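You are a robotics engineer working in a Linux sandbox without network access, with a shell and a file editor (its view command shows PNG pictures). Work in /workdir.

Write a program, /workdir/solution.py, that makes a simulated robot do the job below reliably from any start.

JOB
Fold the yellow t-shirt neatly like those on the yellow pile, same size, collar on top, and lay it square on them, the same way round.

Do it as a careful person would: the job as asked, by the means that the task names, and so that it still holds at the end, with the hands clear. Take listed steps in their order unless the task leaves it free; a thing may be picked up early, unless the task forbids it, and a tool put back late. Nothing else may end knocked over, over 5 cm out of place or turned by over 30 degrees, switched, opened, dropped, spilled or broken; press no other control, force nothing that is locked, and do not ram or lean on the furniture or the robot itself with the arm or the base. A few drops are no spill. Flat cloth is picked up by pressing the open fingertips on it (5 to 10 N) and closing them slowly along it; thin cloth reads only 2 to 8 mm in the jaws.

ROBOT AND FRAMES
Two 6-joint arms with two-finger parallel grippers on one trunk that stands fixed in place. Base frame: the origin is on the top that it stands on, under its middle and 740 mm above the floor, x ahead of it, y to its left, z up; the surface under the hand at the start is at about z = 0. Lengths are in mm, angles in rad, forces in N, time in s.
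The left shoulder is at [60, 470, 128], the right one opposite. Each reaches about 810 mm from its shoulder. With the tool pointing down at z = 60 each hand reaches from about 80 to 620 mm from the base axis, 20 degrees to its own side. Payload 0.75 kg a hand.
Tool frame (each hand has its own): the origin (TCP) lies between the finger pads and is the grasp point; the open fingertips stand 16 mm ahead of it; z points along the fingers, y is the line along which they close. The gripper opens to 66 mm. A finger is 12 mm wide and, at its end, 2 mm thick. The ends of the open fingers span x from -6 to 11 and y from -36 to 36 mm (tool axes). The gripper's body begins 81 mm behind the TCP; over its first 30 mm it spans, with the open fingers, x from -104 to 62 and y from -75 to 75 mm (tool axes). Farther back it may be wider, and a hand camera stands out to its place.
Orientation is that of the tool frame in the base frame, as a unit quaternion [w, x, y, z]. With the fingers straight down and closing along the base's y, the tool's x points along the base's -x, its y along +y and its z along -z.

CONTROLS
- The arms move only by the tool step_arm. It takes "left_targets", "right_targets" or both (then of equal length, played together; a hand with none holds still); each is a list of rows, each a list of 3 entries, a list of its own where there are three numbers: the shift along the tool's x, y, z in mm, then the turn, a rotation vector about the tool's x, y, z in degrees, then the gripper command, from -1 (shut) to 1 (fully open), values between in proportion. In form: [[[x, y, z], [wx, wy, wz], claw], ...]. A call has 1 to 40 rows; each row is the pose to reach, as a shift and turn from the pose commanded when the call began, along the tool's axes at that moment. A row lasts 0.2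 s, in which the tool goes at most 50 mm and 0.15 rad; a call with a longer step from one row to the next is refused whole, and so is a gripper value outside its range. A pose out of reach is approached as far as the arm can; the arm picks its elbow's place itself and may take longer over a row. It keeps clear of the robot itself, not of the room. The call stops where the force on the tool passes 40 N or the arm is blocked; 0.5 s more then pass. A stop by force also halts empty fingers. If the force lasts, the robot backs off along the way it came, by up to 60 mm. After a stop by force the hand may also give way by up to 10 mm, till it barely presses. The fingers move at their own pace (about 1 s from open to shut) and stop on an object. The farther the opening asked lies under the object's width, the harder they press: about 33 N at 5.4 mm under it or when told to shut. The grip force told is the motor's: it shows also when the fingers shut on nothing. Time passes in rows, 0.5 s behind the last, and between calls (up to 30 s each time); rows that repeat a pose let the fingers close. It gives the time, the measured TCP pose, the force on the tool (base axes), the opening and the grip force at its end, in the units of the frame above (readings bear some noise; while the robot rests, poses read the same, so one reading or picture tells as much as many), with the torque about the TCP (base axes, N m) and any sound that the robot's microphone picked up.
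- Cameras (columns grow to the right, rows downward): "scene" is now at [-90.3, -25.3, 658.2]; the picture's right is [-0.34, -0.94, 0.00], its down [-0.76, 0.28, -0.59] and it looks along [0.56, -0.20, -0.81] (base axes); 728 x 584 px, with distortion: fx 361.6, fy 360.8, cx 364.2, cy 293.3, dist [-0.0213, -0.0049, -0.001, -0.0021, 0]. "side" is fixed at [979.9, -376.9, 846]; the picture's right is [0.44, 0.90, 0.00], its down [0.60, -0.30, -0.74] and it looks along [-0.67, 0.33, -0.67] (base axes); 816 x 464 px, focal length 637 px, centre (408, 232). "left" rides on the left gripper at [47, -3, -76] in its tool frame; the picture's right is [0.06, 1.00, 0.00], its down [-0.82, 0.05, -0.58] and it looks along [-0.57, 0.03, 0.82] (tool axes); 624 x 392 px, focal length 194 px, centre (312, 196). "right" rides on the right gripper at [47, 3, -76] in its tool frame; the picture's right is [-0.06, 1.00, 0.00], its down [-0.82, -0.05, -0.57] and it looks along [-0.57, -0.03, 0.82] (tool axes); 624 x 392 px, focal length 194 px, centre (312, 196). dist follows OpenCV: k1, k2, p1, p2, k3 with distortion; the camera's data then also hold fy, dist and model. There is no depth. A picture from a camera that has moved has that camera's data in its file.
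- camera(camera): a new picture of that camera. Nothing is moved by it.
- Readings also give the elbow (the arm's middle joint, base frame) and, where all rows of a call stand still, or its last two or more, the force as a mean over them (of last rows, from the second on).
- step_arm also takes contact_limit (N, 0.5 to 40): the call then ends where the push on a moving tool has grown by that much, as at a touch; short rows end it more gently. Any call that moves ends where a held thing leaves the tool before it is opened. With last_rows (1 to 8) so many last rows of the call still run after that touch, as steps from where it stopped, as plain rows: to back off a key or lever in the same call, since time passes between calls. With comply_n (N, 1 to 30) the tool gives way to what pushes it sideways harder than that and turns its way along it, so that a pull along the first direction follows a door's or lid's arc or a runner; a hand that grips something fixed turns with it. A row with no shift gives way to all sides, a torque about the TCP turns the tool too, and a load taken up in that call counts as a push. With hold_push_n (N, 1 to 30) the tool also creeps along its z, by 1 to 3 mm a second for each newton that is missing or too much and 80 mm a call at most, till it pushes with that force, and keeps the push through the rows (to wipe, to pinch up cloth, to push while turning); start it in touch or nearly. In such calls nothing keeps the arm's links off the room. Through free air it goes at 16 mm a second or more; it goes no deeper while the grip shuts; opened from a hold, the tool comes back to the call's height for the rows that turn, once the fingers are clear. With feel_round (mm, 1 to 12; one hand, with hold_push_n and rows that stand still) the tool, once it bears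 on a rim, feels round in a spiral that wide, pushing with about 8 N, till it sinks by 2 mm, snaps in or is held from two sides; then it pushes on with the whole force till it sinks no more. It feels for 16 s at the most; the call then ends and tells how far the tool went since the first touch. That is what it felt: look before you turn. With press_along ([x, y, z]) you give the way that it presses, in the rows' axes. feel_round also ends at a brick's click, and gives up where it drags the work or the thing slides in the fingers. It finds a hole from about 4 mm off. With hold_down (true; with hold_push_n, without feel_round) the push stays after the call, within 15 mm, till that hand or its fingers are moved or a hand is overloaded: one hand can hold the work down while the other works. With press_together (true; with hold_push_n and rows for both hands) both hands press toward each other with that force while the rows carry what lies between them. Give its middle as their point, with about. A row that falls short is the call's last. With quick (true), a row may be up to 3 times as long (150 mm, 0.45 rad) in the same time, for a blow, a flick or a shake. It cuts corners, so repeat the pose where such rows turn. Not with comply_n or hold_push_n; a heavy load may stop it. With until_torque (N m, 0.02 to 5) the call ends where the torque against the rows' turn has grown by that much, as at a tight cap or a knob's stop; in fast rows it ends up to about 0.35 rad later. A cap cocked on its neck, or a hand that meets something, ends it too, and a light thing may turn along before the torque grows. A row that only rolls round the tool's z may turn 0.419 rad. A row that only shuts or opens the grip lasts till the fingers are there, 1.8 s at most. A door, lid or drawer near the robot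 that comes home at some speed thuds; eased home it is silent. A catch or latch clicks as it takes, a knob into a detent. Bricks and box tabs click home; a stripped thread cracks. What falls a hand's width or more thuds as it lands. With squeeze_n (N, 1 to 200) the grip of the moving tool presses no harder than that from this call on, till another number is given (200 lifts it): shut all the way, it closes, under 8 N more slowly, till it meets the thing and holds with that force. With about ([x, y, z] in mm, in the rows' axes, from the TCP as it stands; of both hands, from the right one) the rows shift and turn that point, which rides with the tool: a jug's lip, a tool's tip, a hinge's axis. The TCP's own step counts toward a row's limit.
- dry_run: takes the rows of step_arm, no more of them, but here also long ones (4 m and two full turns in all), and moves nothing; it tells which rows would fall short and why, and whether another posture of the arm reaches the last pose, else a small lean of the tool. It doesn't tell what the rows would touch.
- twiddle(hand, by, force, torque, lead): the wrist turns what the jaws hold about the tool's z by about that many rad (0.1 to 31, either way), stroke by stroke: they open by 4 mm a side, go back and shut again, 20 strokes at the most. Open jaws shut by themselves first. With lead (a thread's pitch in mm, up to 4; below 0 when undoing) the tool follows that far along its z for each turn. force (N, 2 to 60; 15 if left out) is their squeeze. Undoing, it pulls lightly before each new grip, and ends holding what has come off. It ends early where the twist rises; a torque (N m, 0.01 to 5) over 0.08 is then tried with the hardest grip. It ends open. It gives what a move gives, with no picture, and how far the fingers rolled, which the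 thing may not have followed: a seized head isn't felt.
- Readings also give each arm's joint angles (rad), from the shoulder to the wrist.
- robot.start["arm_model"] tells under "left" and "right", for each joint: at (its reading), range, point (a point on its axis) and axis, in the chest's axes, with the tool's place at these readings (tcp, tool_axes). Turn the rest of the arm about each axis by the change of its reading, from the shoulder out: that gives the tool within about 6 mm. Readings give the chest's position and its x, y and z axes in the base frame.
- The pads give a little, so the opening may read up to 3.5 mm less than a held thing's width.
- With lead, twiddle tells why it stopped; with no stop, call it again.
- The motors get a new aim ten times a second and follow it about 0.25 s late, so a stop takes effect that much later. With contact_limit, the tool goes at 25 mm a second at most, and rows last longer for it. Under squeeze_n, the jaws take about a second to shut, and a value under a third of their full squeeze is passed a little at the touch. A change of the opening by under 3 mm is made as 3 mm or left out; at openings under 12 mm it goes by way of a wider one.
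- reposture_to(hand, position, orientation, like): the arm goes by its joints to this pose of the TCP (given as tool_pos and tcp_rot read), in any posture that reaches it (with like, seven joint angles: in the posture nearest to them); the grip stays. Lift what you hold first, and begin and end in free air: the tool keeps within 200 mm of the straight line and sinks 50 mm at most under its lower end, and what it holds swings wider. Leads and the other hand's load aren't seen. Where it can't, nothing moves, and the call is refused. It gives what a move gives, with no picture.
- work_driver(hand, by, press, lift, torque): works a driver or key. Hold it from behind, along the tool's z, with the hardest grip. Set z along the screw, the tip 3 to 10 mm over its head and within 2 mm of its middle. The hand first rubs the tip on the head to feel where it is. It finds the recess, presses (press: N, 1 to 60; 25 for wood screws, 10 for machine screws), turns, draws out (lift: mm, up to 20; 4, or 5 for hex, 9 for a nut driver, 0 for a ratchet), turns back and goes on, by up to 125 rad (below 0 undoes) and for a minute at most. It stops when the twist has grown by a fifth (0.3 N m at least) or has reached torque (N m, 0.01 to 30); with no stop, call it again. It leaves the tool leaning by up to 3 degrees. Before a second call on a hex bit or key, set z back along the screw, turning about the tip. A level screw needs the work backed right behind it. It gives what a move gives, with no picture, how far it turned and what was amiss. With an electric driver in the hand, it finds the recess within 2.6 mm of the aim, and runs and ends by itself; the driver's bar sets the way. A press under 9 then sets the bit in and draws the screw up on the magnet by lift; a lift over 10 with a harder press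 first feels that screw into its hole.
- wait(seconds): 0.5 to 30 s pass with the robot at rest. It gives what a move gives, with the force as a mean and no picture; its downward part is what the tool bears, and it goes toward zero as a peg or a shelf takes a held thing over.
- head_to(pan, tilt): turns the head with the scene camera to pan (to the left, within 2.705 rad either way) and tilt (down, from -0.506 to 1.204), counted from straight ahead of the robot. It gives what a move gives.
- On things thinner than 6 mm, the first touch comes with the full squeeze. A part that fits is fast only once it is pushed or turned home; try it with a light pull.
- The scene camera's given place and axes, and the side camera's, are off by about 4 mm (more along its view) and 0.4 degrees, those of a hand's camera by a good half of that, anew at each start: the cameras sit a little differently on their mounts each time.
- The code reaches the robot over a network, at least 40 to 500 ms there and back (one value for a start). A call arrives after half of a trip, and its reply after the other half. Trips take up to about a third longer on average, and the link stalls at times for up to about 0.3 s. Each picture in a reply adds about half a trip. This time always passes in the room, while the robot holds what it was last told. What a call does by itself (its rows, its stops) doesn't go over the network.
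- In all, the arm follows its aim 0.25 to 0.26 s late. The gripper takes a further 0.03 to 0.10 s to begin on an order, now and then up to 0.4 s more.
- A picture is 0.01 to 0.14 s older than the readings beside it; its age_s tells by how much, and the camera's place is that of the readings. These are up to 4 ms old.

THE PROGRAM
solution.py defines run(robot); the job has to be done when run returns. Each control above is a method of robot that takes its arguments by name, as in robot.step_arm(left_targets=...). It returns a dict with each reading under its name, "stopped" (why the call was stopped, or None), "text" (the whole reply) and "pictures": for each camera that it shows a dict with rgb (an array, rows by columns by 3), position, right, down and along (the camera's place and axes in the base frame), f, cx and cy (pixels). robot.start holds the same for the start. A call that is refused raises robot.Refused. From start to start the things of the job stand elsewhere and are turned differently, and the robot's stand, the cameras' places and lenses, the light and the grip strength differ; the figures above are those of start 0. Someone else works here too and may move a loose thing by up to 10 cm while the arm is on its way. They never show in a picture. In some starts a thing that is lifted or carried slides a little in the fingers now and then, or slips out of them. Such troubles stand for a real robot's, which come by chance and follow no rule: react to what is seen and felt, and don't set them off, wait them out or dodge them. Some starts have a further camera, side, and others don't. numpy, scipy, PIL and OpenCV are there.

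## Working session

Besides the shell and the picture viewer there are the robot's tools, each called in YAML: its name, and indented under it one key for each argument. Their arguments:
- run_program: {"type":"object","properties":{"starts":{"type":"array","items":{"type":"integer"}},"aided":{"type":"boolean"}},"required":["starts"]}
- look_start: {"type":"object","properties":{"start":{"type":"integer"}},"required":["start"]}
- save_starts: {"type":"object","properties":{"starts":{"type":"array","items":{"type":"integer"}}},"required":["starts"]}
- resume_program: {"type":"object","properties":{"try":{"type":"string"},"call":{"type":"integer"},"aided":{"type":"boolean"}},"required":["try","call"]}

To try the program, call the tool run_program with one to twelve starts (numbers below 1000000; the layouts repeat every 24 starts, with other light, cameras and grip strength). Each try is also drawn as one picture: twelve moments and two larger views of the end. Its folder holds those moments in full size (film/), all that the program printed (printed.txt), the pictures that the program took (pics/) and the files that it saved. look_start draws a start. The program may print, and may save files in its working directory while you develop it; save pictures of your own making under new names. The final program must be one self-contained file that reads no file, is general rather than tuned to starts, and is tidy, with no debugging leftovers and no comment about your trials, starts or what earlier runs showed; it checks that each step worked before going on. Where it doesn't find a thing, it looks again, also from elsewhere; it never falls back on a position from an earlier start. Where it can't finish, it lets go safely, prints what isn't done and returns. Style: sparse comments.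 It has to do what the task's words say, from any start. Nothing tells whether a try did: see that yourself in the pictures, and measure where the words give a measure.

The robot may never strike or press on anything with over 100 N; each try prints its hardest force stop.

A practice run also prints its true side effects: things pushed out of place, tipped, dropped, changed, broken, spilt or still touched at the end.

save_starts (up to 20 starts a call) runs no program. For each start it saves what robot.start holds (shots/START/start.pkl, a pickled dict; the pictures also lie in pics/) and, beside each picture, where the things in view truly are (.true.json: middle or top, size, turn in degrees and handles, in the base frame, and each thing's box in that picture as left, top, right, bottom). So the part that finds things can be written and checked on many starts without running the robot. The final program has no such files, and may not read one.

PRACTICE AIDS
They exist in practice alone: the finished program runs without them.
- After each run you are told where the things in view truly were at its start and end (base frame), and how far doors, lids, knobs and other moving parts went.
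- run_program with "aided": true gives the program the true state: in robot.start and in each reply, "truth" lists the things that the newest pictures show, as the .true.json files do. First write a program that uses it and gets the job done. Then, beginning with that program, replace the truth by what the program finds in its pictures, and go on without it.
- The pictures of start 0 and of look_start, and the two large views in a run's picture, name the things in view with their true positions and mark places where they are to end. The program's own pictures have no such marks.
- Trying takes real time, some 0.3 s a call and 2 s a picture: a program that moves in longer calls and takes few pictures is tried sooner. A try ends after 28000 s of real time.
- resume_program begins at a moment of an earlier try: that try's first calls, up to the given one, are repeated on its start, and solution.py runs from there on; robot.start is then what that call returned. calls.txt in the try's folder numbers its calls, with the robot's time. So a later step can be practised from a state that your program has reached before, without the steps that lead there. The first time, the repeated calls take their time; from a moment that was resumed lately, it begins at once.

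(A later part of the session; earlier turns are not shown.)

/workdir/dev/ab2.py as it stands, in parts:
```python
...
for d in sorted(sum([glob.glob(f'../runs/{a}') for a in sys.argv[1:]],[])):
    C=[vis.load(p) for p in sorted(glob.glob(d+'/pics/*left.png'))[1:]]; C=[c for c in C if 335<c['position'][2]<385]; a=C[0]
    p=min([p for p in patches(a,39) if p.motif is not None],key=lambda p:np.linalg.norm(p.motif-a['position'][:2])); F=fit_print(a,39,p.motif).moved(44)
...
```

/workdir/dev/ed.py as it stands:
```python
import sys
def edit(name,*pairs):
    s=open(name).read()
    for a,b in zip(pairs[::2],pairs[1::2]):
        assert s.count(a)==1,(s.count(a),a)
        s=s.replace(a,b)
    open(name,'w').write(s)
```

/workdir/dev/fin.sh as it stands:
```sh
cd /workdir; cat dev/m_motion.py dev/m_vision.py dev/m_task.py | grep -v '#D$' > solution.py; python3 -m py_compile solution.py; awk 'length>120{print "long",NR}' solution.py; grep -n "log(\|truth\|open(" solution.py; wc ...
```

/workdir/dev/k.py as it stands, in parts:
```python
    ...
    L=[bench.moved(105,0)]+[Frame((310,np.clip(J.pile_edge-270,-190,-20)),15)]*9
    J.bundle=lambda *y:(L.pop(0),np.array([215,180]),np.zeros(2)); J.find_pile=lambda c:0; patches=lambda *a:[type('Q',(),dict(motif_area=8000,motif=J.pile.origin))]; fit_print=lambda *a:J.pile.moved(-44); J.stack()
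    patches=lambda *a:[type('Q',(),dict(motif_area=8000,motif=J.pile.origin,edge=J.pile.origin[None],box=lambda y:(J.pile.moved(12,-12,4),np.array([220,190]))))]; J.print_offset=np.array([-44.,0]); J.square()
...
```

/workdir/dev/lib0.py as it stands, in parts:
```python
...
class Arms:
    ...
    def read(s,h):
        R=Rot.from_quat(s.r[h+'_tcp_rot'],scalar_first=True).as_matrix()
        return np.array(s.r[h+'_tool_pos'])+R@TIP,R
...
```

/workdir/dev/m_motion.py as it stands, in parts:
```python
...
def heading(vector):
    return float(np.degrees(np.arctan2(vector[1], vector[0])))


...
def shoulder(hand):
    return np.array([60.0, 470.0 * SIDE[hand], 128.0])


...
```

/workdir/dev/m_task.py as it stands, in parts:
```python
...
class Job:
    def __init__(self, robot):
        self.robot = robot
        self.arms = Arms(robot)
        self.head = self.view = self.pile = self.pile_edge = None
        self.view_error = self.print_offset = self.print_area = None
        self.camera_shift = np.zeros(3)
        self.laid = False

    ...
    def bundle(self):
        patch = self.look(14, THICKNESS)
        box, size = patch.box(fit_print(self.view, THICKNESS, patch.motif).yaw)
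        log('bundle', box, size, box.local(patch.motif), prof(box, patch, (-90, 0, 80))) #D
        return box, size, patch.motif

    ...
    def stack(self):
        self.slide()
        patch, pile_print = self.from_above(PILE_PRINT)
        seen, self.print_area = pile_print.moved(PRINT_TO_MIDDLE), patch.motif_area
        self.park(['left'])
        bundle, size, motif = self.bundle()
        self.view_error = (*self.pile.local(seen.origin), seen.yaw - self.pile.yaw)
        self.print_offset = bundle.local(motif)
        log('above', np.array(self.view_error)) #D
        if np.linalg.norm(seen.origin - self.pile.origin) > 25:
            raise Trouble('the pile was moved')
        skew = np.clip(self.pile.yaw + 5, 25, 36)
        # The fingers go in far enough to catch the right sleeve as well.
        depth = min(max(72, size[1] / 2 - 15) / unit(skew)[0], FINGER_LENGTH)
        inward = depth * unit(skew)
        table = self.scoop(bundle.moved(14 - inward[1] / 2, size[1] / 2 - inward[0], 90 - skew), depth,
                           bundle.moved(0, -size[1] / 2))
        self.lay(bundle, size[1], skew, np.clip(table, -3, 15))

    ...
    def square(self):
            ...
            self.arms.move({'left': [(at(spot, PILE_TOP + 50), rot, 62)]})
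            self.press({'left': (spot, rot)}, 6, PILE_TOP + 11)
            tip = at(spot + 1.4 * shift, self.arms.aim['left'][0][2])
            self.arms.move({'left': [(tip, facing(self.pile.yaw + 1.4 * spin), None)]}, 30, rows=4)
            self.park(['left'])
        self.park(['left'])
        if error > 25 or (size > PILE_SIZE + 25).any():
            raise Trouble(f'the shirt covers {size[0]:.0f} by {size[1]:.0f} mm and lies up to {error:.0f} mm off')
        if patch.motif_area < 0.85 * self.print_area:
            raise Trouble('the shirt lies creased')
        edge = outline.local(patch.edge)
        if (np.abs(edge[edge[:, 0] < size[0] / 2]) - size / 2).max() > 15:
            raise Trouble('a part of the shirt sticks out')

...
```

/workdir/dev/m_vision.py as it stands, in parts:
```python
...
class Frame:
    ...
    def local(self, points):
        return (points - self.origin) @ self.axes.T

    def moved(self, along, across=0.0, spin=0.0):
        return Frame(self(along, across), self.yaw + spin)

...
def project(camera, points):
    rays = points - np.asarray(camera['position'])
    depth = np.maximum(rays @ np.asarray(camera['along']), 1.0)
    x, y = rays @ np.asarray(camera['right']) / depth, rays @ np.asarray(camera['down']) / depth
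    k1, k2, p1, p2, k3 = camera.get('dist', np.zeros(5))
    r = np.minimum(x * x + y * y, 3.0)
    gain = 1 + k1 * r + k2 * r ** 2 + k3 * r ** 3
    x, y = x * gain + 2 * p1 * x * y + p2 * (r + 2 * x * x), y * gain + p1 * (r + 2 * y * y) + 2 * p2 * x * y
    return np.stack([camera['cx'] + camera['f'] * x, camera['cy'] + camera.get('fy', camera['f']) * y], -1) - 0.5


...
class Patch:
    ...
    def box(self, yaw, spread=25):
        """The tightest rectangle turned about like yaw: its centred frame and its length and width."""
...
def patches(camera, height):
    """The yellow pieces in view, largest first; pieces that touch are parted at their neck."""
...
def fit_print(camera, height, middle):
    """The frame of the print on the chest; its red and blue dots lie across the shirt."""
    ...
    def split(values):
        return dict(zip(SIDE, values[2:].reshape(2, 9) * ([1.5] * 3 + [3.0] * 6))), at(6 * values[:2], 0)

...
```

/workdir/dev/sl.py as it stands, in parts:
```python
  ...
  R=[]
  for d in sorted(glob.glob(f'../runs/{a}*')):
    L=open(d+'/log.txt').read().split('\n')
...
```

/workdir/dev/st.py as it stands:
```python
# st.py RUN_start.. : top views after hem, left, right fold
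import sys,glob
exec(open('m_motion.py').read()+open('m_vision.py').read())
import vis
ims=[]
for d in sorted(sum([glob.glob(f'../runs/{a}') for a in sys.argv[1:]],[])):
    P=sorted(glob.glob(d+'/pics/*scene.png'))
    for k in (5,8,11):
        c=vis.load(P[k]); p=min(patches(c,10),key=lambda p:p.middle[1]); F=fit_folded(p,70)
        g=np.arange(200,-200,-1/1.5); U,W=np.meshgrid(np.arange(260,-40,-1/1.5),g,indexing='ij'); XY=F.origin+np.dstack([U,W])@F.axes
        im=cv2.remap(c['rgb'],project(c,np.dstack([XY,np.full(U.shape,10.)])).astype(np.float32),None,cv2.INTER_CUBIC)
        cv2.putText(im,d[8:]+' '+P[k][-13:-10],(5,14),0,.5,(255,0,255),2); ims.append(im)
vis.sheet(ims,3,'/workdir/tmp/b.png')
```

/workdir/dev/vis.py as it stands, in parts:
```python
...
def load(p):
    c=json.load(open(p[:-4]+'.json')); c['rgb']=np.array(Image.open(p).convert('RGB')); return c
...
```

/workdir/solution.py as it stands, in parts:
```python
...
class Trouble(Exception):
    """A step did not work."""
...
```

View /workdir/tmp/b.png

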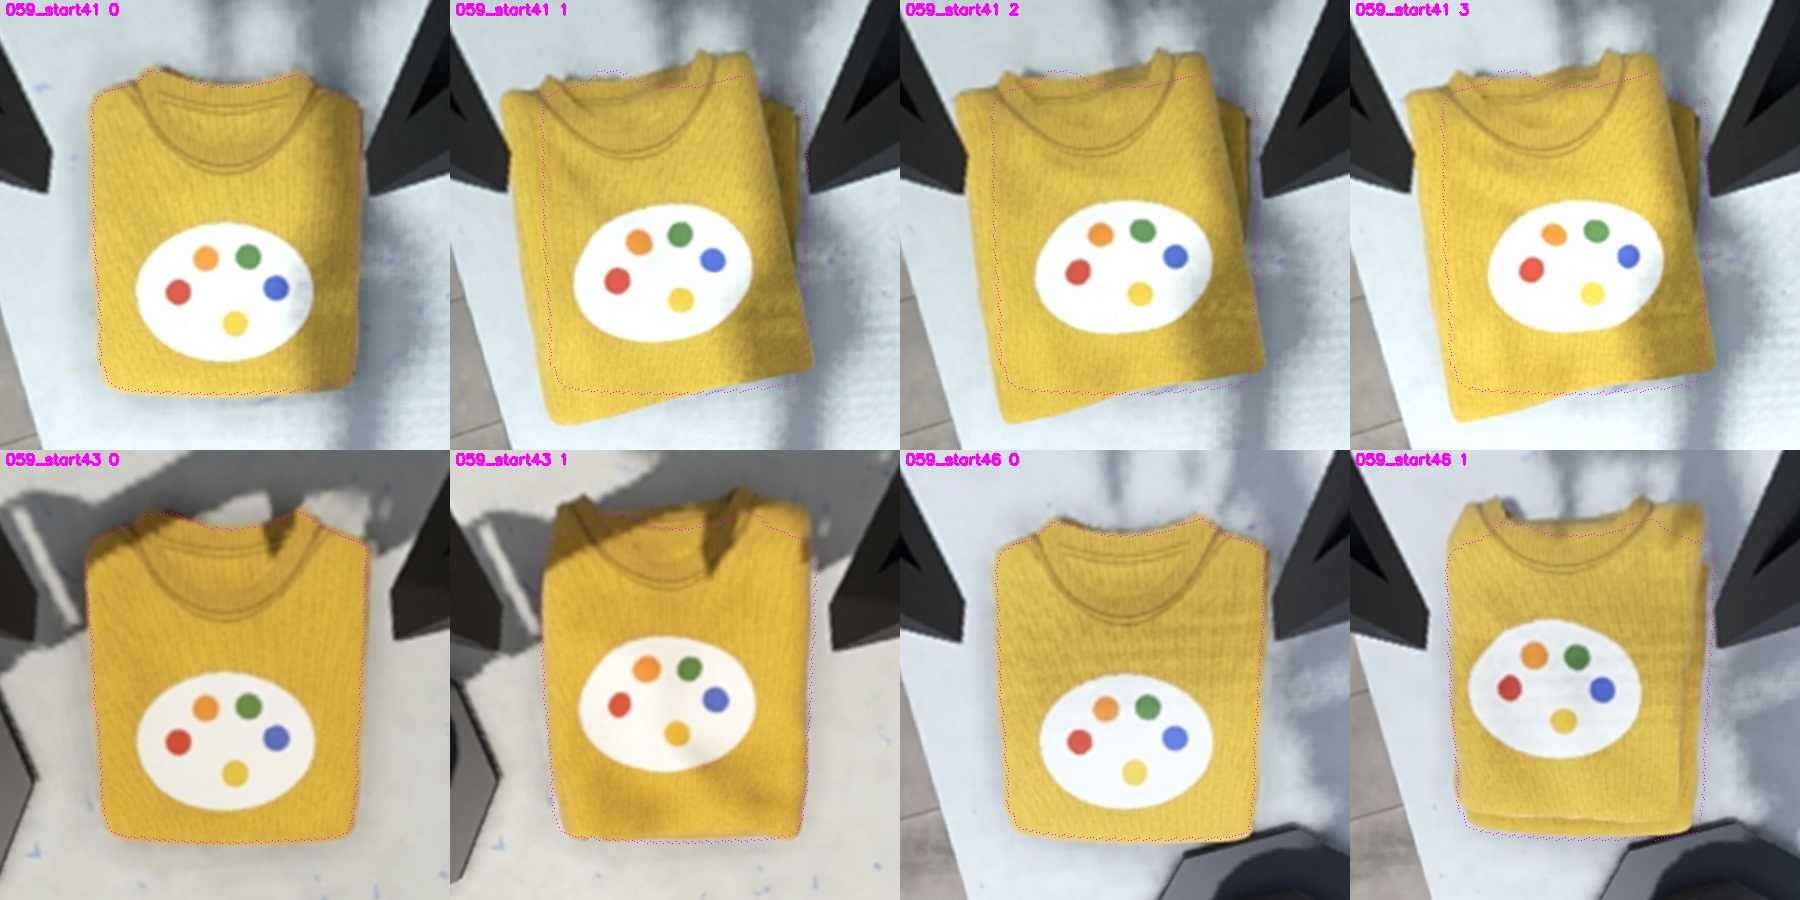

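```bash
cd /workdir/dev; grep -n "^SWEEP_ALL" ../runs/04[39]_start{25,48}/solution.py ../runs/056_start72/solution.py ../runs/057_start12/solution.py 2>/dev/null; cat > lb.py <<'E'
import sys,glob,pickle,re
exec(open('m_motion.py').read()+open('m_vision.py').read())
import vis
np.set_printoptions(precision=1,suppress=True,linewidth=200)
R=[]
for d in sorted(sum([glob.glob(f'../runs/{a}*') for a in sys.argv[1:]],[])):
    C=[vis.load(p) for p in sorted(glob.glob(d+'/pics/*left.png'))[1:]]; C=[c for c in C if 335<c['position'][2]<385]; a=C[0]
    if len(C)<2 or '057_start12' in d: continue
    al=np.array(eval(re.search(r'SWEEP_ALLOWANCE = (.*)',open(d+'/solution.py').read())[1]))
    p=min([p for p in patches(a,39) if p.motif is not None],key=lambda p:np.linalg.norm(p.motif-a['position'][:2])); F=fit_print(a,39,p.motif).moved(44)
    P,ps=min(patches(a,30),key=lambda p:np.linalg.norm(p.middle-F.origin)).box(F.yaw)
    o=[]
    for b in C[1],C[-1]:
        q=min(patches(b,54),key=lambda p:np.linalg.norm(p.middle-F.origin)); B,s=q.box(F.yaw)
        o+=[*P.local(B.origin),B.yaw-P.yaw,fit_print(b,54,q.motif).yaw-F.yaw]
    spot=F(-50,54); base=shoulder('left')[:2]-spot
    sw=F.yaw+90-25-((heading(base)-np.degrees(np.arcsin(min(1,185/np.linalg.norm(base))))+90)%360-90)
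    R.append([int(d[8:11]),int(d.split('start')[1]),*F.origin,F.yaw,sw,*o,*(s-ps),len(C)-2,*al])
R=np.array(R); np.save('lb.npy',R)
for r in R[np.argsort(R[:,5])]: print('%d_%d pile %.0f %.0f %.0f sw %.0f | land %.0f %.0f %.1f (%.1f) | end %.0f %.0f %.1f (%.1f) | d %.0f %.0f n%d'%tuple(r[:17]))
for k in np.unique(R[:,0]): print(k,R[R[:,0]==k,6:16].mean(0),R[R[:,0]==k,6:16].std(0))
E
python3 lb.py 049 056 057 059; python3 st.py 059_start46 059_start43 059_start41
```

```text
../runs/043_start25/solution.py:427:SWEEP_ALLOWANCE = (-6.0, -1.0, 1.0)
../runs/049_start48/solution.py:437:SWEEP_ALLOWANCE = (-6.0, -2.0, 3.0)
../runs/056_start72/solution.py:437:SWEEP_ALLOWANCE = (-5.0, 0.0, 3.0)
../runs/057_start12/solution.py:439:SWEEP_ALLOWANCE = (-6.5, -2.5, 3.5)
49_58 pile 370 610 3 sw -113 | land 10 1 4.5 (-3.6) | end 9 -0 0.0 (-0.8) | d 6 11 n1
56_82 pile 369 608 3 sw -112 | land 11 3 5.5 (3.6) | end 9 0 7.5 (2.9) | d 6 17 n2
56_81 pile 351 552 -2 sw -105 | land 1 5 2.5 (-0.3) | end 1 5 2.5 (-0.3) | d 8 16 n0
49_57 pile 353 550 -1 sw -104 | land 5 -4 -1.0 (-0.3) | end 6 -3 1.0 (0.0) | d 5 32 n1
57_17 pile 435 424 -14 sw -99 | land -7 9 7.5 (6.4) | end -3 7 6.0 (4.2) | d 9 5 n2
59_41 pile 437 423 -14 sw -99 | land 0 12 8.5 (9.9) | end 2 10 8.0 (5.7) | d 8 4 n2
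57_22 pile 308 494 -14 sw -98 | land 7 12 2.5 (0.9) | end 8 11 1.5 (-0.5) | d 5 4 n1
59_46 pile 306 491 -14 sw -97 | land 7 2 1.5 (-3.3) | end 7 2 1.5 (-3.3) | d 5 -10 n0
59_36 pile 355 506 15 sw -69 | land 1 5 1.0 (0.9) | end 1 5 1.0 (0.9) | d 7 11 n0
57_15 pile 289 529 13 sw -63 | land 6 1 5.0 (3.3) | end 6 1 5.0 (3.3) | d 9 8 n0
59_39 pile 287 530 13 sw -62 | land 6 -4 4.0 (2.1) | end 6 -4 4.0 (2.1) | d 6 9 n0
57_18 pile 299 321 -22 sw -62 | land -4 -1 3.5 (2.5) | end -2 -1 3.0 (1.8) | d 8 0 n1
59_42 pile 299 320 -22 sw -62 | land 2 -5 2.0 (2.1) | end 2 -5 2.0 (2.1) | d 2 12 n0
56_83 pile 329 437 6 sw -54 | land 7 7 -5.5 (-4.5) | end 6 4 -4.0 (-3.1) | d 4 1 n1
57_20 pile 305 469 6 sw -52 | land -8 -8 6.5 (7.1) | end -1 -1 3.5 (2.8) | d 5 4 n1
59_44 pile 301 468 6 sw -49 | land 7 -10 6.5 (5.4) | end 4 -5 6.0 (1.1) | d 5 3 n2
49_48 pile 349 336 3 sw -46 | land 4 -3 -2.0 (0.7) | end 4 -3 -2.0 (0.7) | d 5 6 n0
56_72 pile 347 335 3 sw -45 | land 6 10 -1.0 (-1.3) | end 6 7 4.5 (-1.2) | d 4 4 n1
49_54 pile 244 234 -19 sw -32 | land 6 10 -0.5 (-5.1) | end 6 7 -2.0 (-3.0) | d 6 3 n2
56_78 pile 244 233 -18 sw -32 | land 9 4 -2.5 (-3.3) | end 9 4 -2.5 (-3.3) | d 8 11 n0
49_52 pile 289 269 -6 sw -30 | land 2 -1 1.5 (-0.6) | end 2 -1 1.5 (-0.6) | d 7 -3 n0
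56_76 pile 287 271 -5 sw -29 | land 6 4 4.5 (-0.2) | end 6 4 4.5 (-0.2) | d 7 -0 n0
59_47 pile 291 509 22 sw -26 | land -0 7 4.5 (1.6) | end 5 6 2.5 (-0.3) | d 6 -3 n1
57_23 pile 292 510 23 sw -26 | land -1 1 1.5 (0.0) | end 9 10 1.0 (-2.9) | d 4 3 n3
59_37 pile 261 249 -4 sw -17 | land 2 6 -3.5 (-3.4) | end 2 6 -3.5 (-3.4) | d 4 2 n0
57_13 pile 258 250 -3 sw -15 | land 5 -0 5.0 (1.8) | end 5 -0 5.0 (1.8) | d 1 3 n0
49_55 pile 251 287 -10 sw -13 | land 5 -10 2.0 (-0.2) | end 6 -6 -0.5 (0.3) | d 2 6 n1
49_56 pile 330 415 29 sw -12 | land -1 3 1.5 (1.7) | end -1 3 1.5 (1.7) | d 8 8 n0
56_80 pile 329 417 29 sw -11 | land 4 -7 2.0 (3.3) | end 4 -7 3.5 (0.6) | d 3 7 n1
56_79 pile 249 290 -10 sw -10 | land 8 -7 2.0 (2.1) | end 8 -7 2.0 (2.1) | d 4 9 n0
59_38 pile 303 305 26 sw 6 | land -6 -2 0.5 (-0.8) | end -2 -1 0.0 (-0.9) | d 7 4 n1
56_73 pile 254 242 13 sw 6 | land 5 8 0.5 (-0.8) | end 5 8 0.5 (-0.8) | d 5 8 n0
57_14 pile 300 306 26 sw 7 | land -6 -13 4.5 (2.0) | end 3 2 0.5 (-0.5) | d 7 16 n1
49_49 pile 248 239 13 sw 8 | land 5 -9 2.5 (-0.7) | end 5 -6 5.0 (-0.3) | d 4 9 n1
49_51 pile 215 265 -8 sw 19 | land 9 3 -3.5 (-3.2) | end 8 2 -2.5 (-2.2) | d 4 7 n1
56_75 pile 213 262 -8 sw 20 | land 9 6 -3.5 (-8.5) | end 9 3 -5.5 (-3.5) | d 5 3 n2
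57_19 pile 241 272 22 sw 29 | land 7 9 -5.0 (-4.9) | end 6 7 -5.5 (-0.0) | d 6 8 n1
59_43 pile 237 266 22 sw 29 | land 7 0 0.0 (0.7) | end 7 0 0.0 (0.7) | d 8 -9 n0
59_45 pile 270 303 33 sw 31 | land -9 -6 0.5 (0.9) | end -6 -5 2.0 (-0.2) | d 1 3 n1
57_21 pile 266 305 33 sw 33 | land -3 -7 2.0 (2.4) | end -3 -7 2.0 (2.4) | d 4 4 n0
57_16 pile 247 269 37 sw 38 | land -2 -9 4.0 (5.5) | end 0 -7 3.5 (2.2) | d 2 -0 n1
49_50 pile 213 259 20 sw 38 | land 1 -15 6.0 (1.4) | end 4 -9 4.5 (-0.2) | d 6 16 n2
59_40 pile 246 268 37 sw 38 | land -2 -6 2.5 (-1.7) | end -2 -6 2.5 (-1.7) | d 7 3 n0
56_74 pile 210 260 20 sw 40 | land 7 13 -4.5 (-4.7) | end 4 6 -3.0 (-2.7) | d 2 14 n1
49_53 pile 220 281 28 sw 54 | land 7 2 -1.5 (-4.2) | end 7 2 -1.5 (-4.2) | d 2 15 n0
56_77 pile 222 283 28 sw 55 | land 4 4 -2.5 (-1.3) | end 4 4 -2.5 (-1.3) | d 1 -1 n0
49.0 [ 4.7 -2.1  0.9 -1.3  4.9 -1.2  0.5 -0.8  5.1  9.9] [3.1 6.9 2.7 2.2 2.7 4.6 2.4 1.6 1.8 8.8]
56.0 [ 6.4  4.  -0.2 -1.3  5.9  2.6  0.6 -0.9  4.8  7.4] [2.6 5.6 3.4 3.4 2.4 4.6 3.9 2.  2.1 5.9]
57.0 [-0.6 -0.6  3.4  2.5  2.5  1.9  2.3  1.3  5.4  4.9] [5.4 7.8 3.2 3.2 4.2 6.  3.  2.  2.7 4.3]
59.0 [ 1.  -0.   2.3  1.2  1.9  0.4  2.2  0.2  5.3  2.4] [4.9 6.4 3.1 3.5 3.8 5.2 2.8 2.4 2.1 6.6]
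```

View /workdir/tmp/b.png

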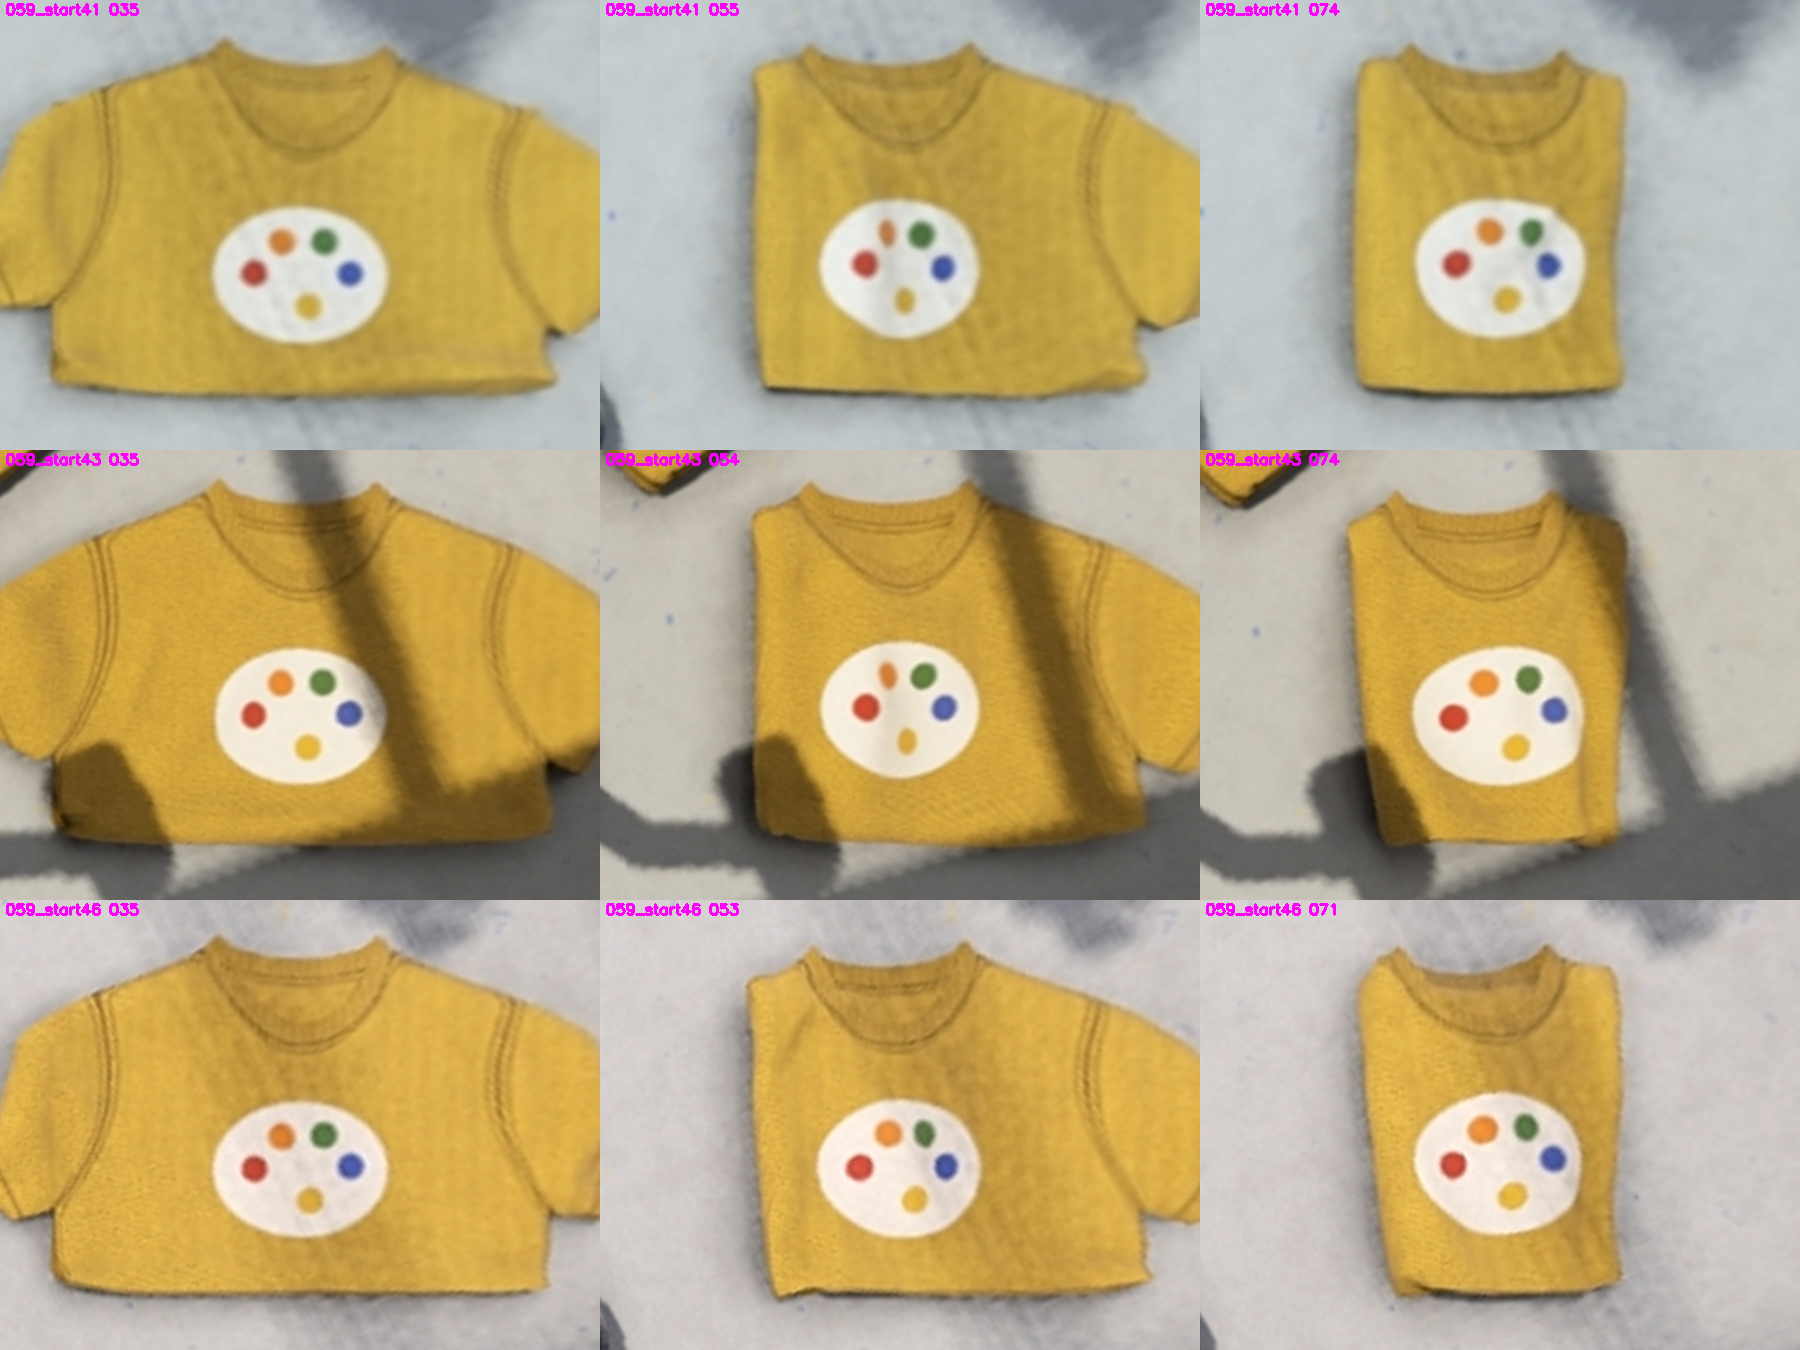

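```bash
cd /workdir/dev; python3 - <<'E'
from ed import edit
edit('m_task.py',
"SWEEP_ALLOWANCE = (-6.5, -2.5, 3.5)","SWEEP_ALLOWANCE = (-6.5, -2.5, 2.0)",
"self.view_error = self.print_offset = self.print_area = None","self.view_error = self.print_offset = self.print_area = self.shortfall = None",
"""        self.print_offset = bundle.local(motif)
""","""        self.print_offset = bundle.local(motif)
        self.shortfall = (patch.box(seen.yaw)[1] - size).max()
""",
"""        if patch.motif_area < 0.85 * self.print_area:
""","""        if self.shortfall > 25:
            raise Trouble(f'the shirt is folded {self.shortfall:.0f} mm too small')
        if patch.motif_area < 0.85 * self.print_area:
""")
E
sed -i "s/dict(motif_area=8000,motif=J.pile.origin))/dict(motif_area=8000,motif=J.pile.origin,box=lambda y:(0,np.array([210,175]))))/" k.py; python3 k.py 0 2>&1 | grep -v '^start' | cut -c1-170 | tail; bash fin.sh; cp ../solution.py solution_060.py; cp m_task.py m_task_060.py
```

```text
825 solution.py
```

run_program:
  starts: [96,97,98,99,100,101,102,103,104,105,106,107]

```text
start 96: the program ran to its end; ended at 190 s after 105 calls; force stops 0; side effects: none; picture: runs/060_start96/film.png
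truly, at the start (base frame, mm): yellow t-shirt middle [401.0, -83.0, 2.0], its own corners (two of the hem, then the upper outer ends) [[197.0, 116.0, 2.0], [147.0, -213.0, 2.0], [477.0, -350.0, 3.0], [552.0, 149.0, 3.0]], the middle of its top edge [602.0, -113.0, 2.0], 100% lying open; folded yellow t-shirt middle [350.0, 330.0, 31.0], turned -87.0 degrees; folded yellow t-shirt middle [363.0, 324.0, 10.0], turned -89.0 degrees; wooden chest middle [324.0, -455.0, 39.0], turned -90.0 degrees; wooden foot middle [239.0, -510.0, 17.0], turned -90.0 degrees; wooden pelvis middle [325.0, -560.0, 27.0], turned -90.0 degrees; wooden foot middle [239.0, -570.0, 17.0], turned -90.0 degrees
truly, at the end (base frame, mm): yellow t-shirt middle [347.0, 324.0, 57.0], its own corners (two of the hem, then the upper outer ends) [[421.0, 341.0, 43.0], [423.0, 308.0, 43.0], [373.0, 369.0, 57.0], [366.0, 285.0, 43.0]], the middle of its top edge [465.0, 338.0, 43.0], 27% lying open; folded yellow t-shirt middle [350.0, 330.0, 31.0], turned -87.0 degrees; folded yellow t-shirt middle [363.0, 324.0, 10.0], turned -89.0 degrees; wooden chest middle [324.0, -455.0, 39.0], turned -90.0 degrees; wooden foot middle [239.0, -510.0, 17.0], turned -90.0 degrees; wooden pelvis middle [325.0, -560.0, 27.0], turned -90.0 degrees; wooden foot middle [239.0, -570.0, 17.0], turned -90.0 degrees
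The shirt lies folded on the pile.

start 97: the program ran to its end; ended at 193 s after 103 calls; force stops 0; side effects: none; picture: runs/060_start97/film.png
truly, at the start (base frame, mm): yellow t-shirt middle [373.0, -88.0, 2.0], its own corners (two of the hem, then the upper outer ends) [[146.0, 84.0, 2.0], [137.0, -248.0, 2.0], [481.0, -343.0, 3.0], [494.0, 161.0, 3.0]], the middle of its top edge [576.0, -93.0, 2.0], 100% lying open; folded yellow t-shirt middle [249.0, 242.0, 31.0], turned -76.0 degrees; folded yellow t-shirt middle [263.0, 243.0, 10.0], turned -79.0 degrees; wooden chest middle [324.0, -455.0, 39.0], turned -90.0 degrees; wooden foot middle [239.0, -510.0, 17.0], turned -90.0 degrees; wooden pelvis middle [325.0, -560.0, 27.0], turned -90.0 degrees; wooden foot middle [239.0, -570.0, 17.0], turned -90.0 degrees
truly, at the end (base frame, mm): yellow t-shirt middle [248.0, 237.0, 54.0], its own corners (two of the hem, then the upper outer ends) [[302.0, 279.0, 43.0], [346.0, 236.0, 46.0], [272.0, 282.0, 56.0], [269.0, 203.0, 43.0]], the middle of its top edge [360.0, 274.0, 42.0], 29% lying open; folded yellow t-shirt middle [249.0, 242.0, 31.0], turned -76.0 degrees; folded yellow t-shirt middle [263.0, 243.0, 10.0], turned -79.0 degrees; wooden chest middle [324.0, -455.0, 39.0], turned -90.0 degrees; wooden foot middle [239.0, -510.0, 17.0], turned -90.0 degrees; wooden pelvis middle [325.0, -560.0, 27.0], turned -90.0 degrees; wooden foot middle [239.0, -570.0, 17.0], turned -90.0 degrees
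The shirt lies folded on the pile.

start 98: the program ran to its end; ended at 232 s after 110 calls; force stops 0; side effects: none; picture: runs/060_start98/film.png
truly, at the start (base frame, mm): yellow t-shirt middle [458.0, -56.0, 2.0], its own corners (two of the hem, then the upper outer ends) [[250.0, 139.0, 2.0], [207.0, -191.0, 2.0], [540.0, -321.0, 3.0], [605.0, 178.0, 3.0]], the middle of its top edge [657.0, -81.0, 4.0], 100% lying open; folded yellow t-shirt middle [215.0, 247.0, 31.0], turned -67.0 degrees; folded yellow t-shirt middle [228.0, 243.0, 10.0], turned -69.0 degrees; wooden chest middle [324.0, -455.0, 39.0], turned -90.0 degrees; wooden foot middle [239.0, -510.0, 17.0], turned -90.0 degrees; wooden pelvis middle [325.0, -560.0, 27.0], turned -90.0 degrees; wooden foot middle [239.0, -570.0, 17.0], turned -90.0 degrees
truly, at the end (base frame, mm): yellow t-shirt middle [208.0, 249.0, 54.0], its own corners (two of the hem, then the upper outer ends) [[261.0, 300.0, 43.0], [309.0, 254.0, 44.0], [220.0, 306.0, 60.0], [235.0, 228.0, 43.0]], the middle of its top edge [322.0, 274.0, 43.0], 29% lying open; folded yellow t-shirt middle [215.0, 247.0, 31.0], turned -67.0 degrees; folded yellow t-shirt middle [228.0, 243.0, 10.0], turned -69.0 degrees; wooden chest middle [324.0, -455.0, 39.0], turned -90.0 degrees; wooden foot middle [239.0, -510.0, 17.0], turned -90.0 degrees; wooden pelvis middle [325.0, -560.0, 27.0], turned -90.0 degrees; wooden foot middle [239.0, -570.0, 17.0], turned -90.0 degrees
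The shirt lies folded on the pile.

start 99: the program ran to its end; ended at 190 s after 114 calls; force stops 0; side effects: none; picture: runs/060_start99/film.png
truly, at the start (base frame, mm): yellow t-shirt middle [372.0, -66.0, 2.0], its own corners (two of the hem, then the upper outer ends) [[160.0, 125.0, 2.0], [124.0, -206.0, 2.0], [458.0, -329.0, 3.0], [514.0, 173.0, 3.0]], the middle of its top edge [574.0, -88.0, 2.0], 100% lying open; folded yellow t-shirt middle [213.0, 255.0, 31.0], turned -98.0 degrees; folded yellow t-shirt middle [222.0, 239.0, 10.0], turned -100.0 degrees; wooden chest middle [324.0, -455.0, 39.0], turned -90.0 degrees; wooden foot middle [239.0, -510.0, 17.0], turned -90.0 degrees; wooden pelvis middle [325.0, -560.0, 27.0], turned -90.0 degrees; wooden foot middle [239.0, -570.0, 17.0], turned -90.0 degrees
truly, at the end (base frame, mm): yellow t-shirt middle [218.0, 258.0, 53.0], its own corners (two of the hem, then the upper outer ends) [[280.0, 247.0, 43.0], [302.0, 228.0, 43.0], [239.0, 282.0, 52.0], [220.0, 216.0, 43.0]], the middle of its top edge [331.0, 240.0, 36.0], 27% lying open; folded yellow t-shirt middle [213.0, 255.0, 31.0], turned -98.0 degrees; folded yellow t-shirt middle [222.0, 239.0, 10.0], turned -100.0 degrees; wooden chest middle [324.0, -455.0, 39.0], turned -90.0 degrees; wooden foot middle [239.0, -510.0, 17.0], turned -90.0 degrees; wooden pelvis middle [325.0, -560.0, 27.0], turned -90.0 degrees; wooden foot middle [239.0, -570.0, 17.0], turned -90.0 degrees
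The shirt lies folded on the pile.

start 100: the program ran to its end; ended at 208 s after 108 calls; force stops 0; side effects: none; picture: runs/060_start100/film.png
truly, at the start (base frame, mm): yellow t-shirt middle [409.0, -70.0, 2.0], its own corners (two of the hem, then the upper outer ends) [[181.0, 100.0, 2.0], [175.0, -232.0, 2.0], [519.0, -324.0, 3.0], [528.0, 180.0, 3.0]], the middle of its top edge [612.0, -74.0, 2.0], 100% lying open; folded yellow t-shirt middle [283.0, 255.0, 31.0], turned -99.0 degrees; folded yellow t-shirt middle [291.0, 241.0, 10.0], turned -102.0 degrees; wooden chest middle [324.0, -455.0, 39.0], turned -90.0 degrees; wooden foot middle [239.0, -510.0, 17.0], turned -90.0 degrees; wooden pelvis middle [325.0, -560.0, 27.0], turned -90.0 degrees; wooden foot middle [239.0, -570.0, 17.0], turned -90.0 degrees
truly, at the end (base frame, mm): yellow t-shirt middle [283.0, 255.0, 55.0], its own corners (two of the hem, then the upper outer ends) [[343.0, 255.0, 43.0], [369.0, 230.0, 43.0], [328.0, 293.0, 57.0], [282.0, 211.0, 43.0]], the middle of its top edge [401.0, 252.0, 42.0], 27% lying open; folded yellow t-shirt middle [283.0, 255.0, 31.0], turned -99.0 degrees; folded yellow t-shirt middle [291.0, 241.0, 10.0], turned -102.0 degrees; wooden chest middle [324.0, -455.0, 39.0], turned -90.0 degrees; wooden foot middle [239.0, -510.0, 17.0], turned -90.0 degrees; wooden pelvis middle [325.0, -560.0, 27.0], turned -90.0 degrees; wooden foot middle [239.0, -570.0, 17.0], turned -90.0 degrees
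The shirt lies folded on the pile.

start 101: the program ran to its end; ended at 203 s after 113 calls; force stops 0; side effects: none; picture: runs/060_start101/film.png
truly, at the start (base frame, mm): yellow t-shirt middle [394.0, -66.0, 2.0], its own corners (two of the hem, then the upper outer ends) [[133.0, 50.0, 2.0], [202.0, -276.0, 2.0], [558.0, -289.0, 3.0], [453.0, 203.0, 3.0]], the middle of its top edge [593.0, -24.0, 2.0], 100% lying open; folded yellow t-shirt middle [222.0, 267.0, 31.0], turned -64.0 degrees; folded yellow t-shirt middle [235.0, 262.0, 10.0], turned -67.0 degrees; wooden chest middle [324.0, -455.0, 39.0], turned -90.0 degrees; wooden foot middle [239.0, -510.0, 17.0], turned -90.0 degrees; wooden pelvis middle [325.0, -560.0, 27.0], turned -90.0 degrees; wooden foot middle [239.0, -570.0, 17.0], turned -90.0 degrees
truly, at the end (base frame, mm): yellow t-shirt middle [215.0, 255.0, 54.0], its own corners (two of the hem, then the upper outer ends) [[276.0, 307.0, 43.0], [308.0, 255.0, 43.0], [222.0, 297.0, 51.0], [245.0, 243.0, 48.0]], the middle of its top edge [319.0, 310.0, 43.0], 29% lying open; folded yellow t-shirt middle [222.0, 267.0, 31.0], turned -64.0 degrees; folded yellow t-shirt middle [235.0, 262.0, 10.0], turned -67.0 degrees; wooden chest middle [324.0, -455.0, 39.0], turned -90.0 degrees; wooden foot middle [239.0, -510.0, 17.0], turned -90.0 degrees; wooden pelvis middle [325.0, -560.0, 27.0], turned -90.0 degrees; wooden foot middle [239.0, -570.0, 17.0], turned -90.0 degrees
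The shirt lies folded on the pile.

start 102: the program ran to its end; ended at 188 s after 111 calls; force stops 0; side effects: none; picture: runs/060_start102/film.png
truly, at the start (base frame, mm): yellow t-shirt middle [464.0, -102.0, 2.0], its own corners (two of the hem, then the upper outer ends) [[243.0, 77.0, 2.0], [224.0, -255.0, 2.0], [566.0, -359.0, 3.0], [595.0, 140.0, 4.0]], the middle of its top edge [666.0, -111.0, 2.0], 100% lying open; folded yellow t-shirt middle [248.0, 255.0, 31.0], turned -109.0 degrees; folded yellow t-shirt middle [254.0, 246.0, 10.0], turned -112.0 degrees; wooden chest middle [324.0, -455.0, 39.0], turned -90.0 degrees; wooden foot middle [239.0, -510.0, 17.0], turned -90.0 degrees; wooden pelvis middle [325.0, -560.0, 27.0], turned -90.0 degrees; wooden foot middle [239.0, -570.0, 17.0], turned -90.0 degrees
truly, at the end (base frame, mm): yellow t-shirt middle [238.0, 251.0, 55.0], its own corners (two of the hem, then the upper outer ends) [[308.0, 264.0, 43.0], [318.0, 215.0, 46.0], [279.0, 278.0, 62.0], [247.0, 242.0, 49.0]], the middle of its top edge [354.0, 223.0, 47.0], 27% lying open; folded yellow t-shirt middle [248.0, 255.0, 31.0], turned -109.0 degrees; folded yellow t-shirt middle [254.0, 246.0, 10.0], turned -112.0 degrees; wooden chest middle [324.0, -455.0, 39.0], turned -90.0 degrees; wooden foot middle [239.0, -510.0, 17.0], turned -90.0 degrees; wooden pelvis middle [325.0, -560.0, 27.0], turned -90.0 degrees; wooden foot middle [239.0, -570.0, 17.0], turned -90.0 degrees
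The shirt lies folded on the pile.

start 103: the program ran to its end; ended at 183 s after 106 calls; force stops 0; side effects: none; picture: runs/060_start103/film.png
truly, at the start (base frame, mm): yellow t-shirt middle [445.0, -106.0, 2.0], its own corners (two of the hem, then the upper outer ends) [[203.0, 45.0, 2.0], [225.0, -288.0, 3.0], [574.0, -350.0, 2.0], [543.0, 153.0, 4.0]], the middle of its top edge [647.0, -93.0, 2.0], 100% lying open; wooden chest middle [324.0, -455.0, 39.0], turned -90.0 degrees; wooden pelvis middle [325.0, -560.0, 27.0], turned -90.0 degrees; wooden foot middle [239.0, -510.0, 17.0], turned -90.0 degrees; folded yellow t-shirt middle [244.0, 300.0, 31.0], turned -101.0 degrees; wooden foot middle [239.0, -570.0, 17.0], turned -90.0 degrees; folded yellow t-shirt middle [246.0, 293.0, 10.0], turned -102.0 degrees; figure plinth middle [295.0, -690.0, 15.0], turned -90.0 degrees; leaflet middle [588.0, -730.0, 133.0], turned -90.0 degrees; wooden thigh middle [354.0, -815.0, 51.0], turned -90.0 degrees; wooden head middle [294.0, -815.0, 32.0], turned -90.0 degrees
truly, at the end (base frame, mm): yellow t-shirt middle [250.0, 295.0, 54.0], its own corners (two of the hem, then the upper outer ends) [[317.0, 314.0, 43.0], [333.0, 265.0, 44.0], [284.0, 325.0, 57.0], [249.0, 269.0, 43.0]], the middle of its top edge [363.0, 273.0, 31.0], 28% lying open; folded yellow t-shirt middle [244.0, 300.0, 31.0], turned -101.0 degrees; folded yellow t-shirt middle [246.0, 293.0, 10.0], turned -102.0 degrees; wooden chest middle [324.0, -455.0, 39.0], turned -90.0 degrees; wooden foot middle [239.0, -510.0, 17.0], turned -90.0 degrees; wooden pelvis middle [325.0, -560.0, 27.0], turned -90.0 degrees; wooden foot middle [239.0, -570.0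, 17.0], turned -90.0 degrees
The shirt lies folded on the pile.

start 104: the program ran to its end; ended at 204 s after 110 calls; force stops 0; side effects: none; picture: runs/060_start104/film.png
truly, at the start (base frame, mm): yellow t-shirt middle [415.0, -51.0, 2.0], its own corners (two of the hem, then the upper outer ends) [[199.0, 135.0, 2.0], [170.0, -196.0, 2.0], [508.0, -312.0, 3.0], [554.0, 188.0, 3.0]], the middle of its top edge [616.0, -67.0, 2.0], 100% lying open; wooden chest middle [274.0, -405.0, 39.0], turned -90.0 degrees; folded yellow t-shirt middle [331.0, 404.0, 31.0], turned -64.0 degrees; folded yellow t-shirt middle [343.0, 399.0, 10.0], turned -67.0 degrees; wooden foot middle [189.0, -460.0, 17.0], turned -90.0 degrees; wooden pelvis middle [275.0, -510.0, 27.0], turned -90.0 degrees; wooden foot middle [189.0, -520.0, 17.0], turned -90.0 degrees
truly, at the end (base frame, mm): yellow t-shirt middle [322.0, 407.0, 54.0], its own corners (two of the hem, then the upper outer ends) [[389.0, 441.0, 43.0], [390.0, 426.0, 51.0], [333.0, 440.0, 51.0], [358.0, 377.0, 43.0]], the middle of its top edge [430.0, 446.0, 43.0], 26% lying open; wooden chest middle [274.0, -405.0, 39.0], turned -90.0 degrees; folded yellow t-shirt middle [331.0, 405.0, 31.0], turned -64.0 degrees; folded yellow t-shirt middle [343.0, 399.0, 10.0], turned -66.0 degrees; wooden foot middle [189.0, -460.0, 17.0], turned -90.0 degrees; wooden pelvis middle [275.0, -510.0, 27.0], turned -90.0 degrees; wooden foot middle [189.0, -520.0, 17.0], turned -90.0 degrees
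The shirt lies folded on the pile.

start 105: the program ran to its end; ended at 262 s after 117 calls; force stops 0; side effects: none; picture: runs/060_start105/film.png
truly, at the start (base frame, mm): yellow t-shirt middle [371.0, 128.0, 2.0], its own corners (two of the hem, then the upper outer ends) [[178.0, 337.0, 2.0], [111.0, 11.0, 2.0], [433.0, -142.0, 3.0], [534.0, 352.0, 3.0]], the middle of its top edge [570.0, 87.0, 2.0], 100% lying open; leaflet middle [538.0, -530.0, 133.0], turned -90.0 degrees; wooden thigh middle [304.0, -615.0, 51.0], turned -90.0 degrees; figure plinth middle [245.0, -490.0, 15.0], turned -90.0 degrees; wooden pelvis middle [275.0, -360.0, 27.0], turned -90.0 degrees; wooden head middle [244.0, -615.0, 32.0], turned -90.0 degrees; folded yellow t-shirt middle [344.0, 579.0, 31.0], turned -88.0 degrees; folded yellow t-shirt middle [355.0, 572.0, 10.0], turned -91.0 degrees; wooden shin middle [244.0, -668.0, 47.0], turned -90.0 degrees; wooden foot middle [189.0, -370.0, 17.0], turned -90.0 degrees; wooden chest middle [274.0, -255.0, 39.0], turned -90.0 degrees; peg board middle [274.0, -695.0, 11.0], turned -90.0 degrees; wooden foot middle [189.0, -310.0, 17.0], turned -90.0 degrees; wooden upper arm middle [177.0, -620.0, 13.0], turned -90.0 degrees
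truly, at the end (base frame, mm): yellow t-shirt middle [349.0, 591.0, 54.0], its own corners (two of the hem, then the upper outer ends) [[433.0, 613.0, 43.0], [432.0, 572.0, 43.0], [376.0, 616.0, 55.0], [374.0, 568.0, 43.0]], the middle of its top edge [463.0, 577.0, 38.0], 27% lying open; wooden chest middle [274.0, -255.0, 39.0], turned -90.0 degrees; wooden pelvis middle [275.0, -360.0, 27.0], turned -90.0 degrees; wooden foot middle [189.0, -310.0, 17.0], turned -90.0 degrees; wooden foot middle [189.0, -370.0, 17.0], turned -90.0 degrees; figure plinth middle [245.0, -490.0, 15.0], turned -90.0 degrees; folded yellow t-shirt middle [344.0, 579.0, 31.0], turned -88.0 degrees; leaflet middle [538.0, -530.0, 133.0], turned -90.0 degrees; folded yellow t-shirt middle [355.0, 572.0, 10.0], turned -91.0 degrees; wooden thigh middle [304.0, -615.0, 51.0], turned -90.0 degrees; wooden head middle [244.0, -615.0, 32.0], turned -90.0 degrees
The shirt lies folded on the pile.

start 106: the program ran to its end; ended at 208 s after 115 calls; force stops 0; side effects: none; picture: runs/060_start106/film.png
truly, at the start (base frame, mm): yellow t-shirt middle [385.0, 123.0, 2.0], its own corners (two of the hem, then the upper outer ends) [[116.0, 217.0, 2.0], [210.0, -102.0, 2.0], [566.0, -87.0, 3.0], [424.0, 397.0, 3.0]], the middle of its top edge [580.0, 180.0, 2.0], 100% lying open; wooden chest middle [274.0, -255.0, 39.0], turned -90.0 degrees; folded yellow t-shirt middle [374.0, 592.0, 31.0], turned -86.0 degrees; folded yellow t-shirt middle [388.0, 588.0, 10.0], turned -88.0 degrees; wooden foot middle [189.0, -310.0, 17.0], turned -90.0 degrees; wooden pelvis middle [275.0, -360.0, 27.0], turned -90.0 degrees; wooden foot middle [189.0, -370.0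, 17.0], turned -90.0 degrees
truly, at the end (base frame, mm): yellow t-shirt middle [380.0, 599.0, 53.0], its own corners (two of the hem, then the upper outer ends) [[458.0, 621.0, 43.0], [478.0, 577.0, 45.0], [420.0, 629.0, 51.0], [386.0, 571.0, 43.0]], the middle of its top edge [494.0, 598.0, 38.0], 27% lying open; wooden chest middle [274.0, -255.0, 39.0], turned -90.0 degrees; wooden pelvis middle [275.0, -360.0, 27.0], turned -90.0 degrees; wooden foot middle [189.0, -310.0, 17.0], turned -90.0 degrees; wooden foot middle [189.0, -370.0, 17.0], turned -90.0 degrees; figure plinth middle [245.0, -490.0, 15.0], turned -90.0 degrees; leaflet middle [538.0, -530.0, 133.0], turned -90.0 degrees; wooden thigh middle [304.0, -615.0, 51.0], turned -90.0 degrees; folded yellow t-shirt middle [374.0, 592.0, 31.0], turned -86.0 degrees; wooden head middle [244.0, -615.0, 32.0], turned -90.0 degrees; folded yellow t-shirt middle [388.0, 588.0, 10.0], turned -88.0 degrees
The shirt lies folded on the pile.

start 107: the program ran to its end; ended at 182 s after 103 calls; force stops 0; side effects: none; picture: runs/060_start107/film.png
truly, at the start (base frame, mm): yellow t-shirt middle [379.0, 15.0, 2.0], its own corners (two of the hem, then the upper outer ends) [[139.0, 169.0, 2.0], [157.0, -163.0, 2.0], [506.0, -230.0, 3.0], [481.0, 273.0, 3.0]], the middle of its top edge [582.0, 26.0, 2.0], 100% lying open; folded yellow t-shirt middle [326.0, 432.0, 31.0], turned -82.0 degrees; wooden chest middle [324.0, -355.0, 39.0], turned -90.0 degrees; folded yellow t-shirt middle [339.0, 431.0, 10.0], turned -85.0 degrees; wooden foot middle [239.0, -410.0, 17.0], turned -90.0 degrees; wooden pelvis middle [325.0, -460.0, 27.0], turned -90.0 degrees; wooden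 foot middle [239.0, -470.0, 17.0], turned -90.0 degrees
truly, at the end (base frame, mm): yellow t-shirt middle [322.0, 432.0, 55.0], its own corners (two of the hem, then the upper outer ends) [[394.0, 464.0, 43.0], [414.0, 400.0, 45.0], [360.0, 476.0, 55.0], [345.0, 399.0, 43.0]], the middle of its top edge [437.0, 449.0, 43.0], 29% lying open; wooden chest middle [324.0, -355.0, 39.0], turned -90.0 degrees; folded yellow t-shirt middle [326.0, 433.0, 31.0], turned -82.0 degrees; wooden foot middle [239.0, -410.0, 17.0], turned -90.0 degrees; folded yellow t-shirt middle [340.0, 432.0, 10.0], turned -85.0 degrees; wooden pelvis middle [325.0, -460.0, 27.0], turned -90.0 degrees; wooden foot middle [239.0, -470.0, 17.0], turned -90.0 degrees; figure plinth middle [295.0, -590.0, 15.0], turned -90.0 degrees
The shirt lies folded on the pile.
```

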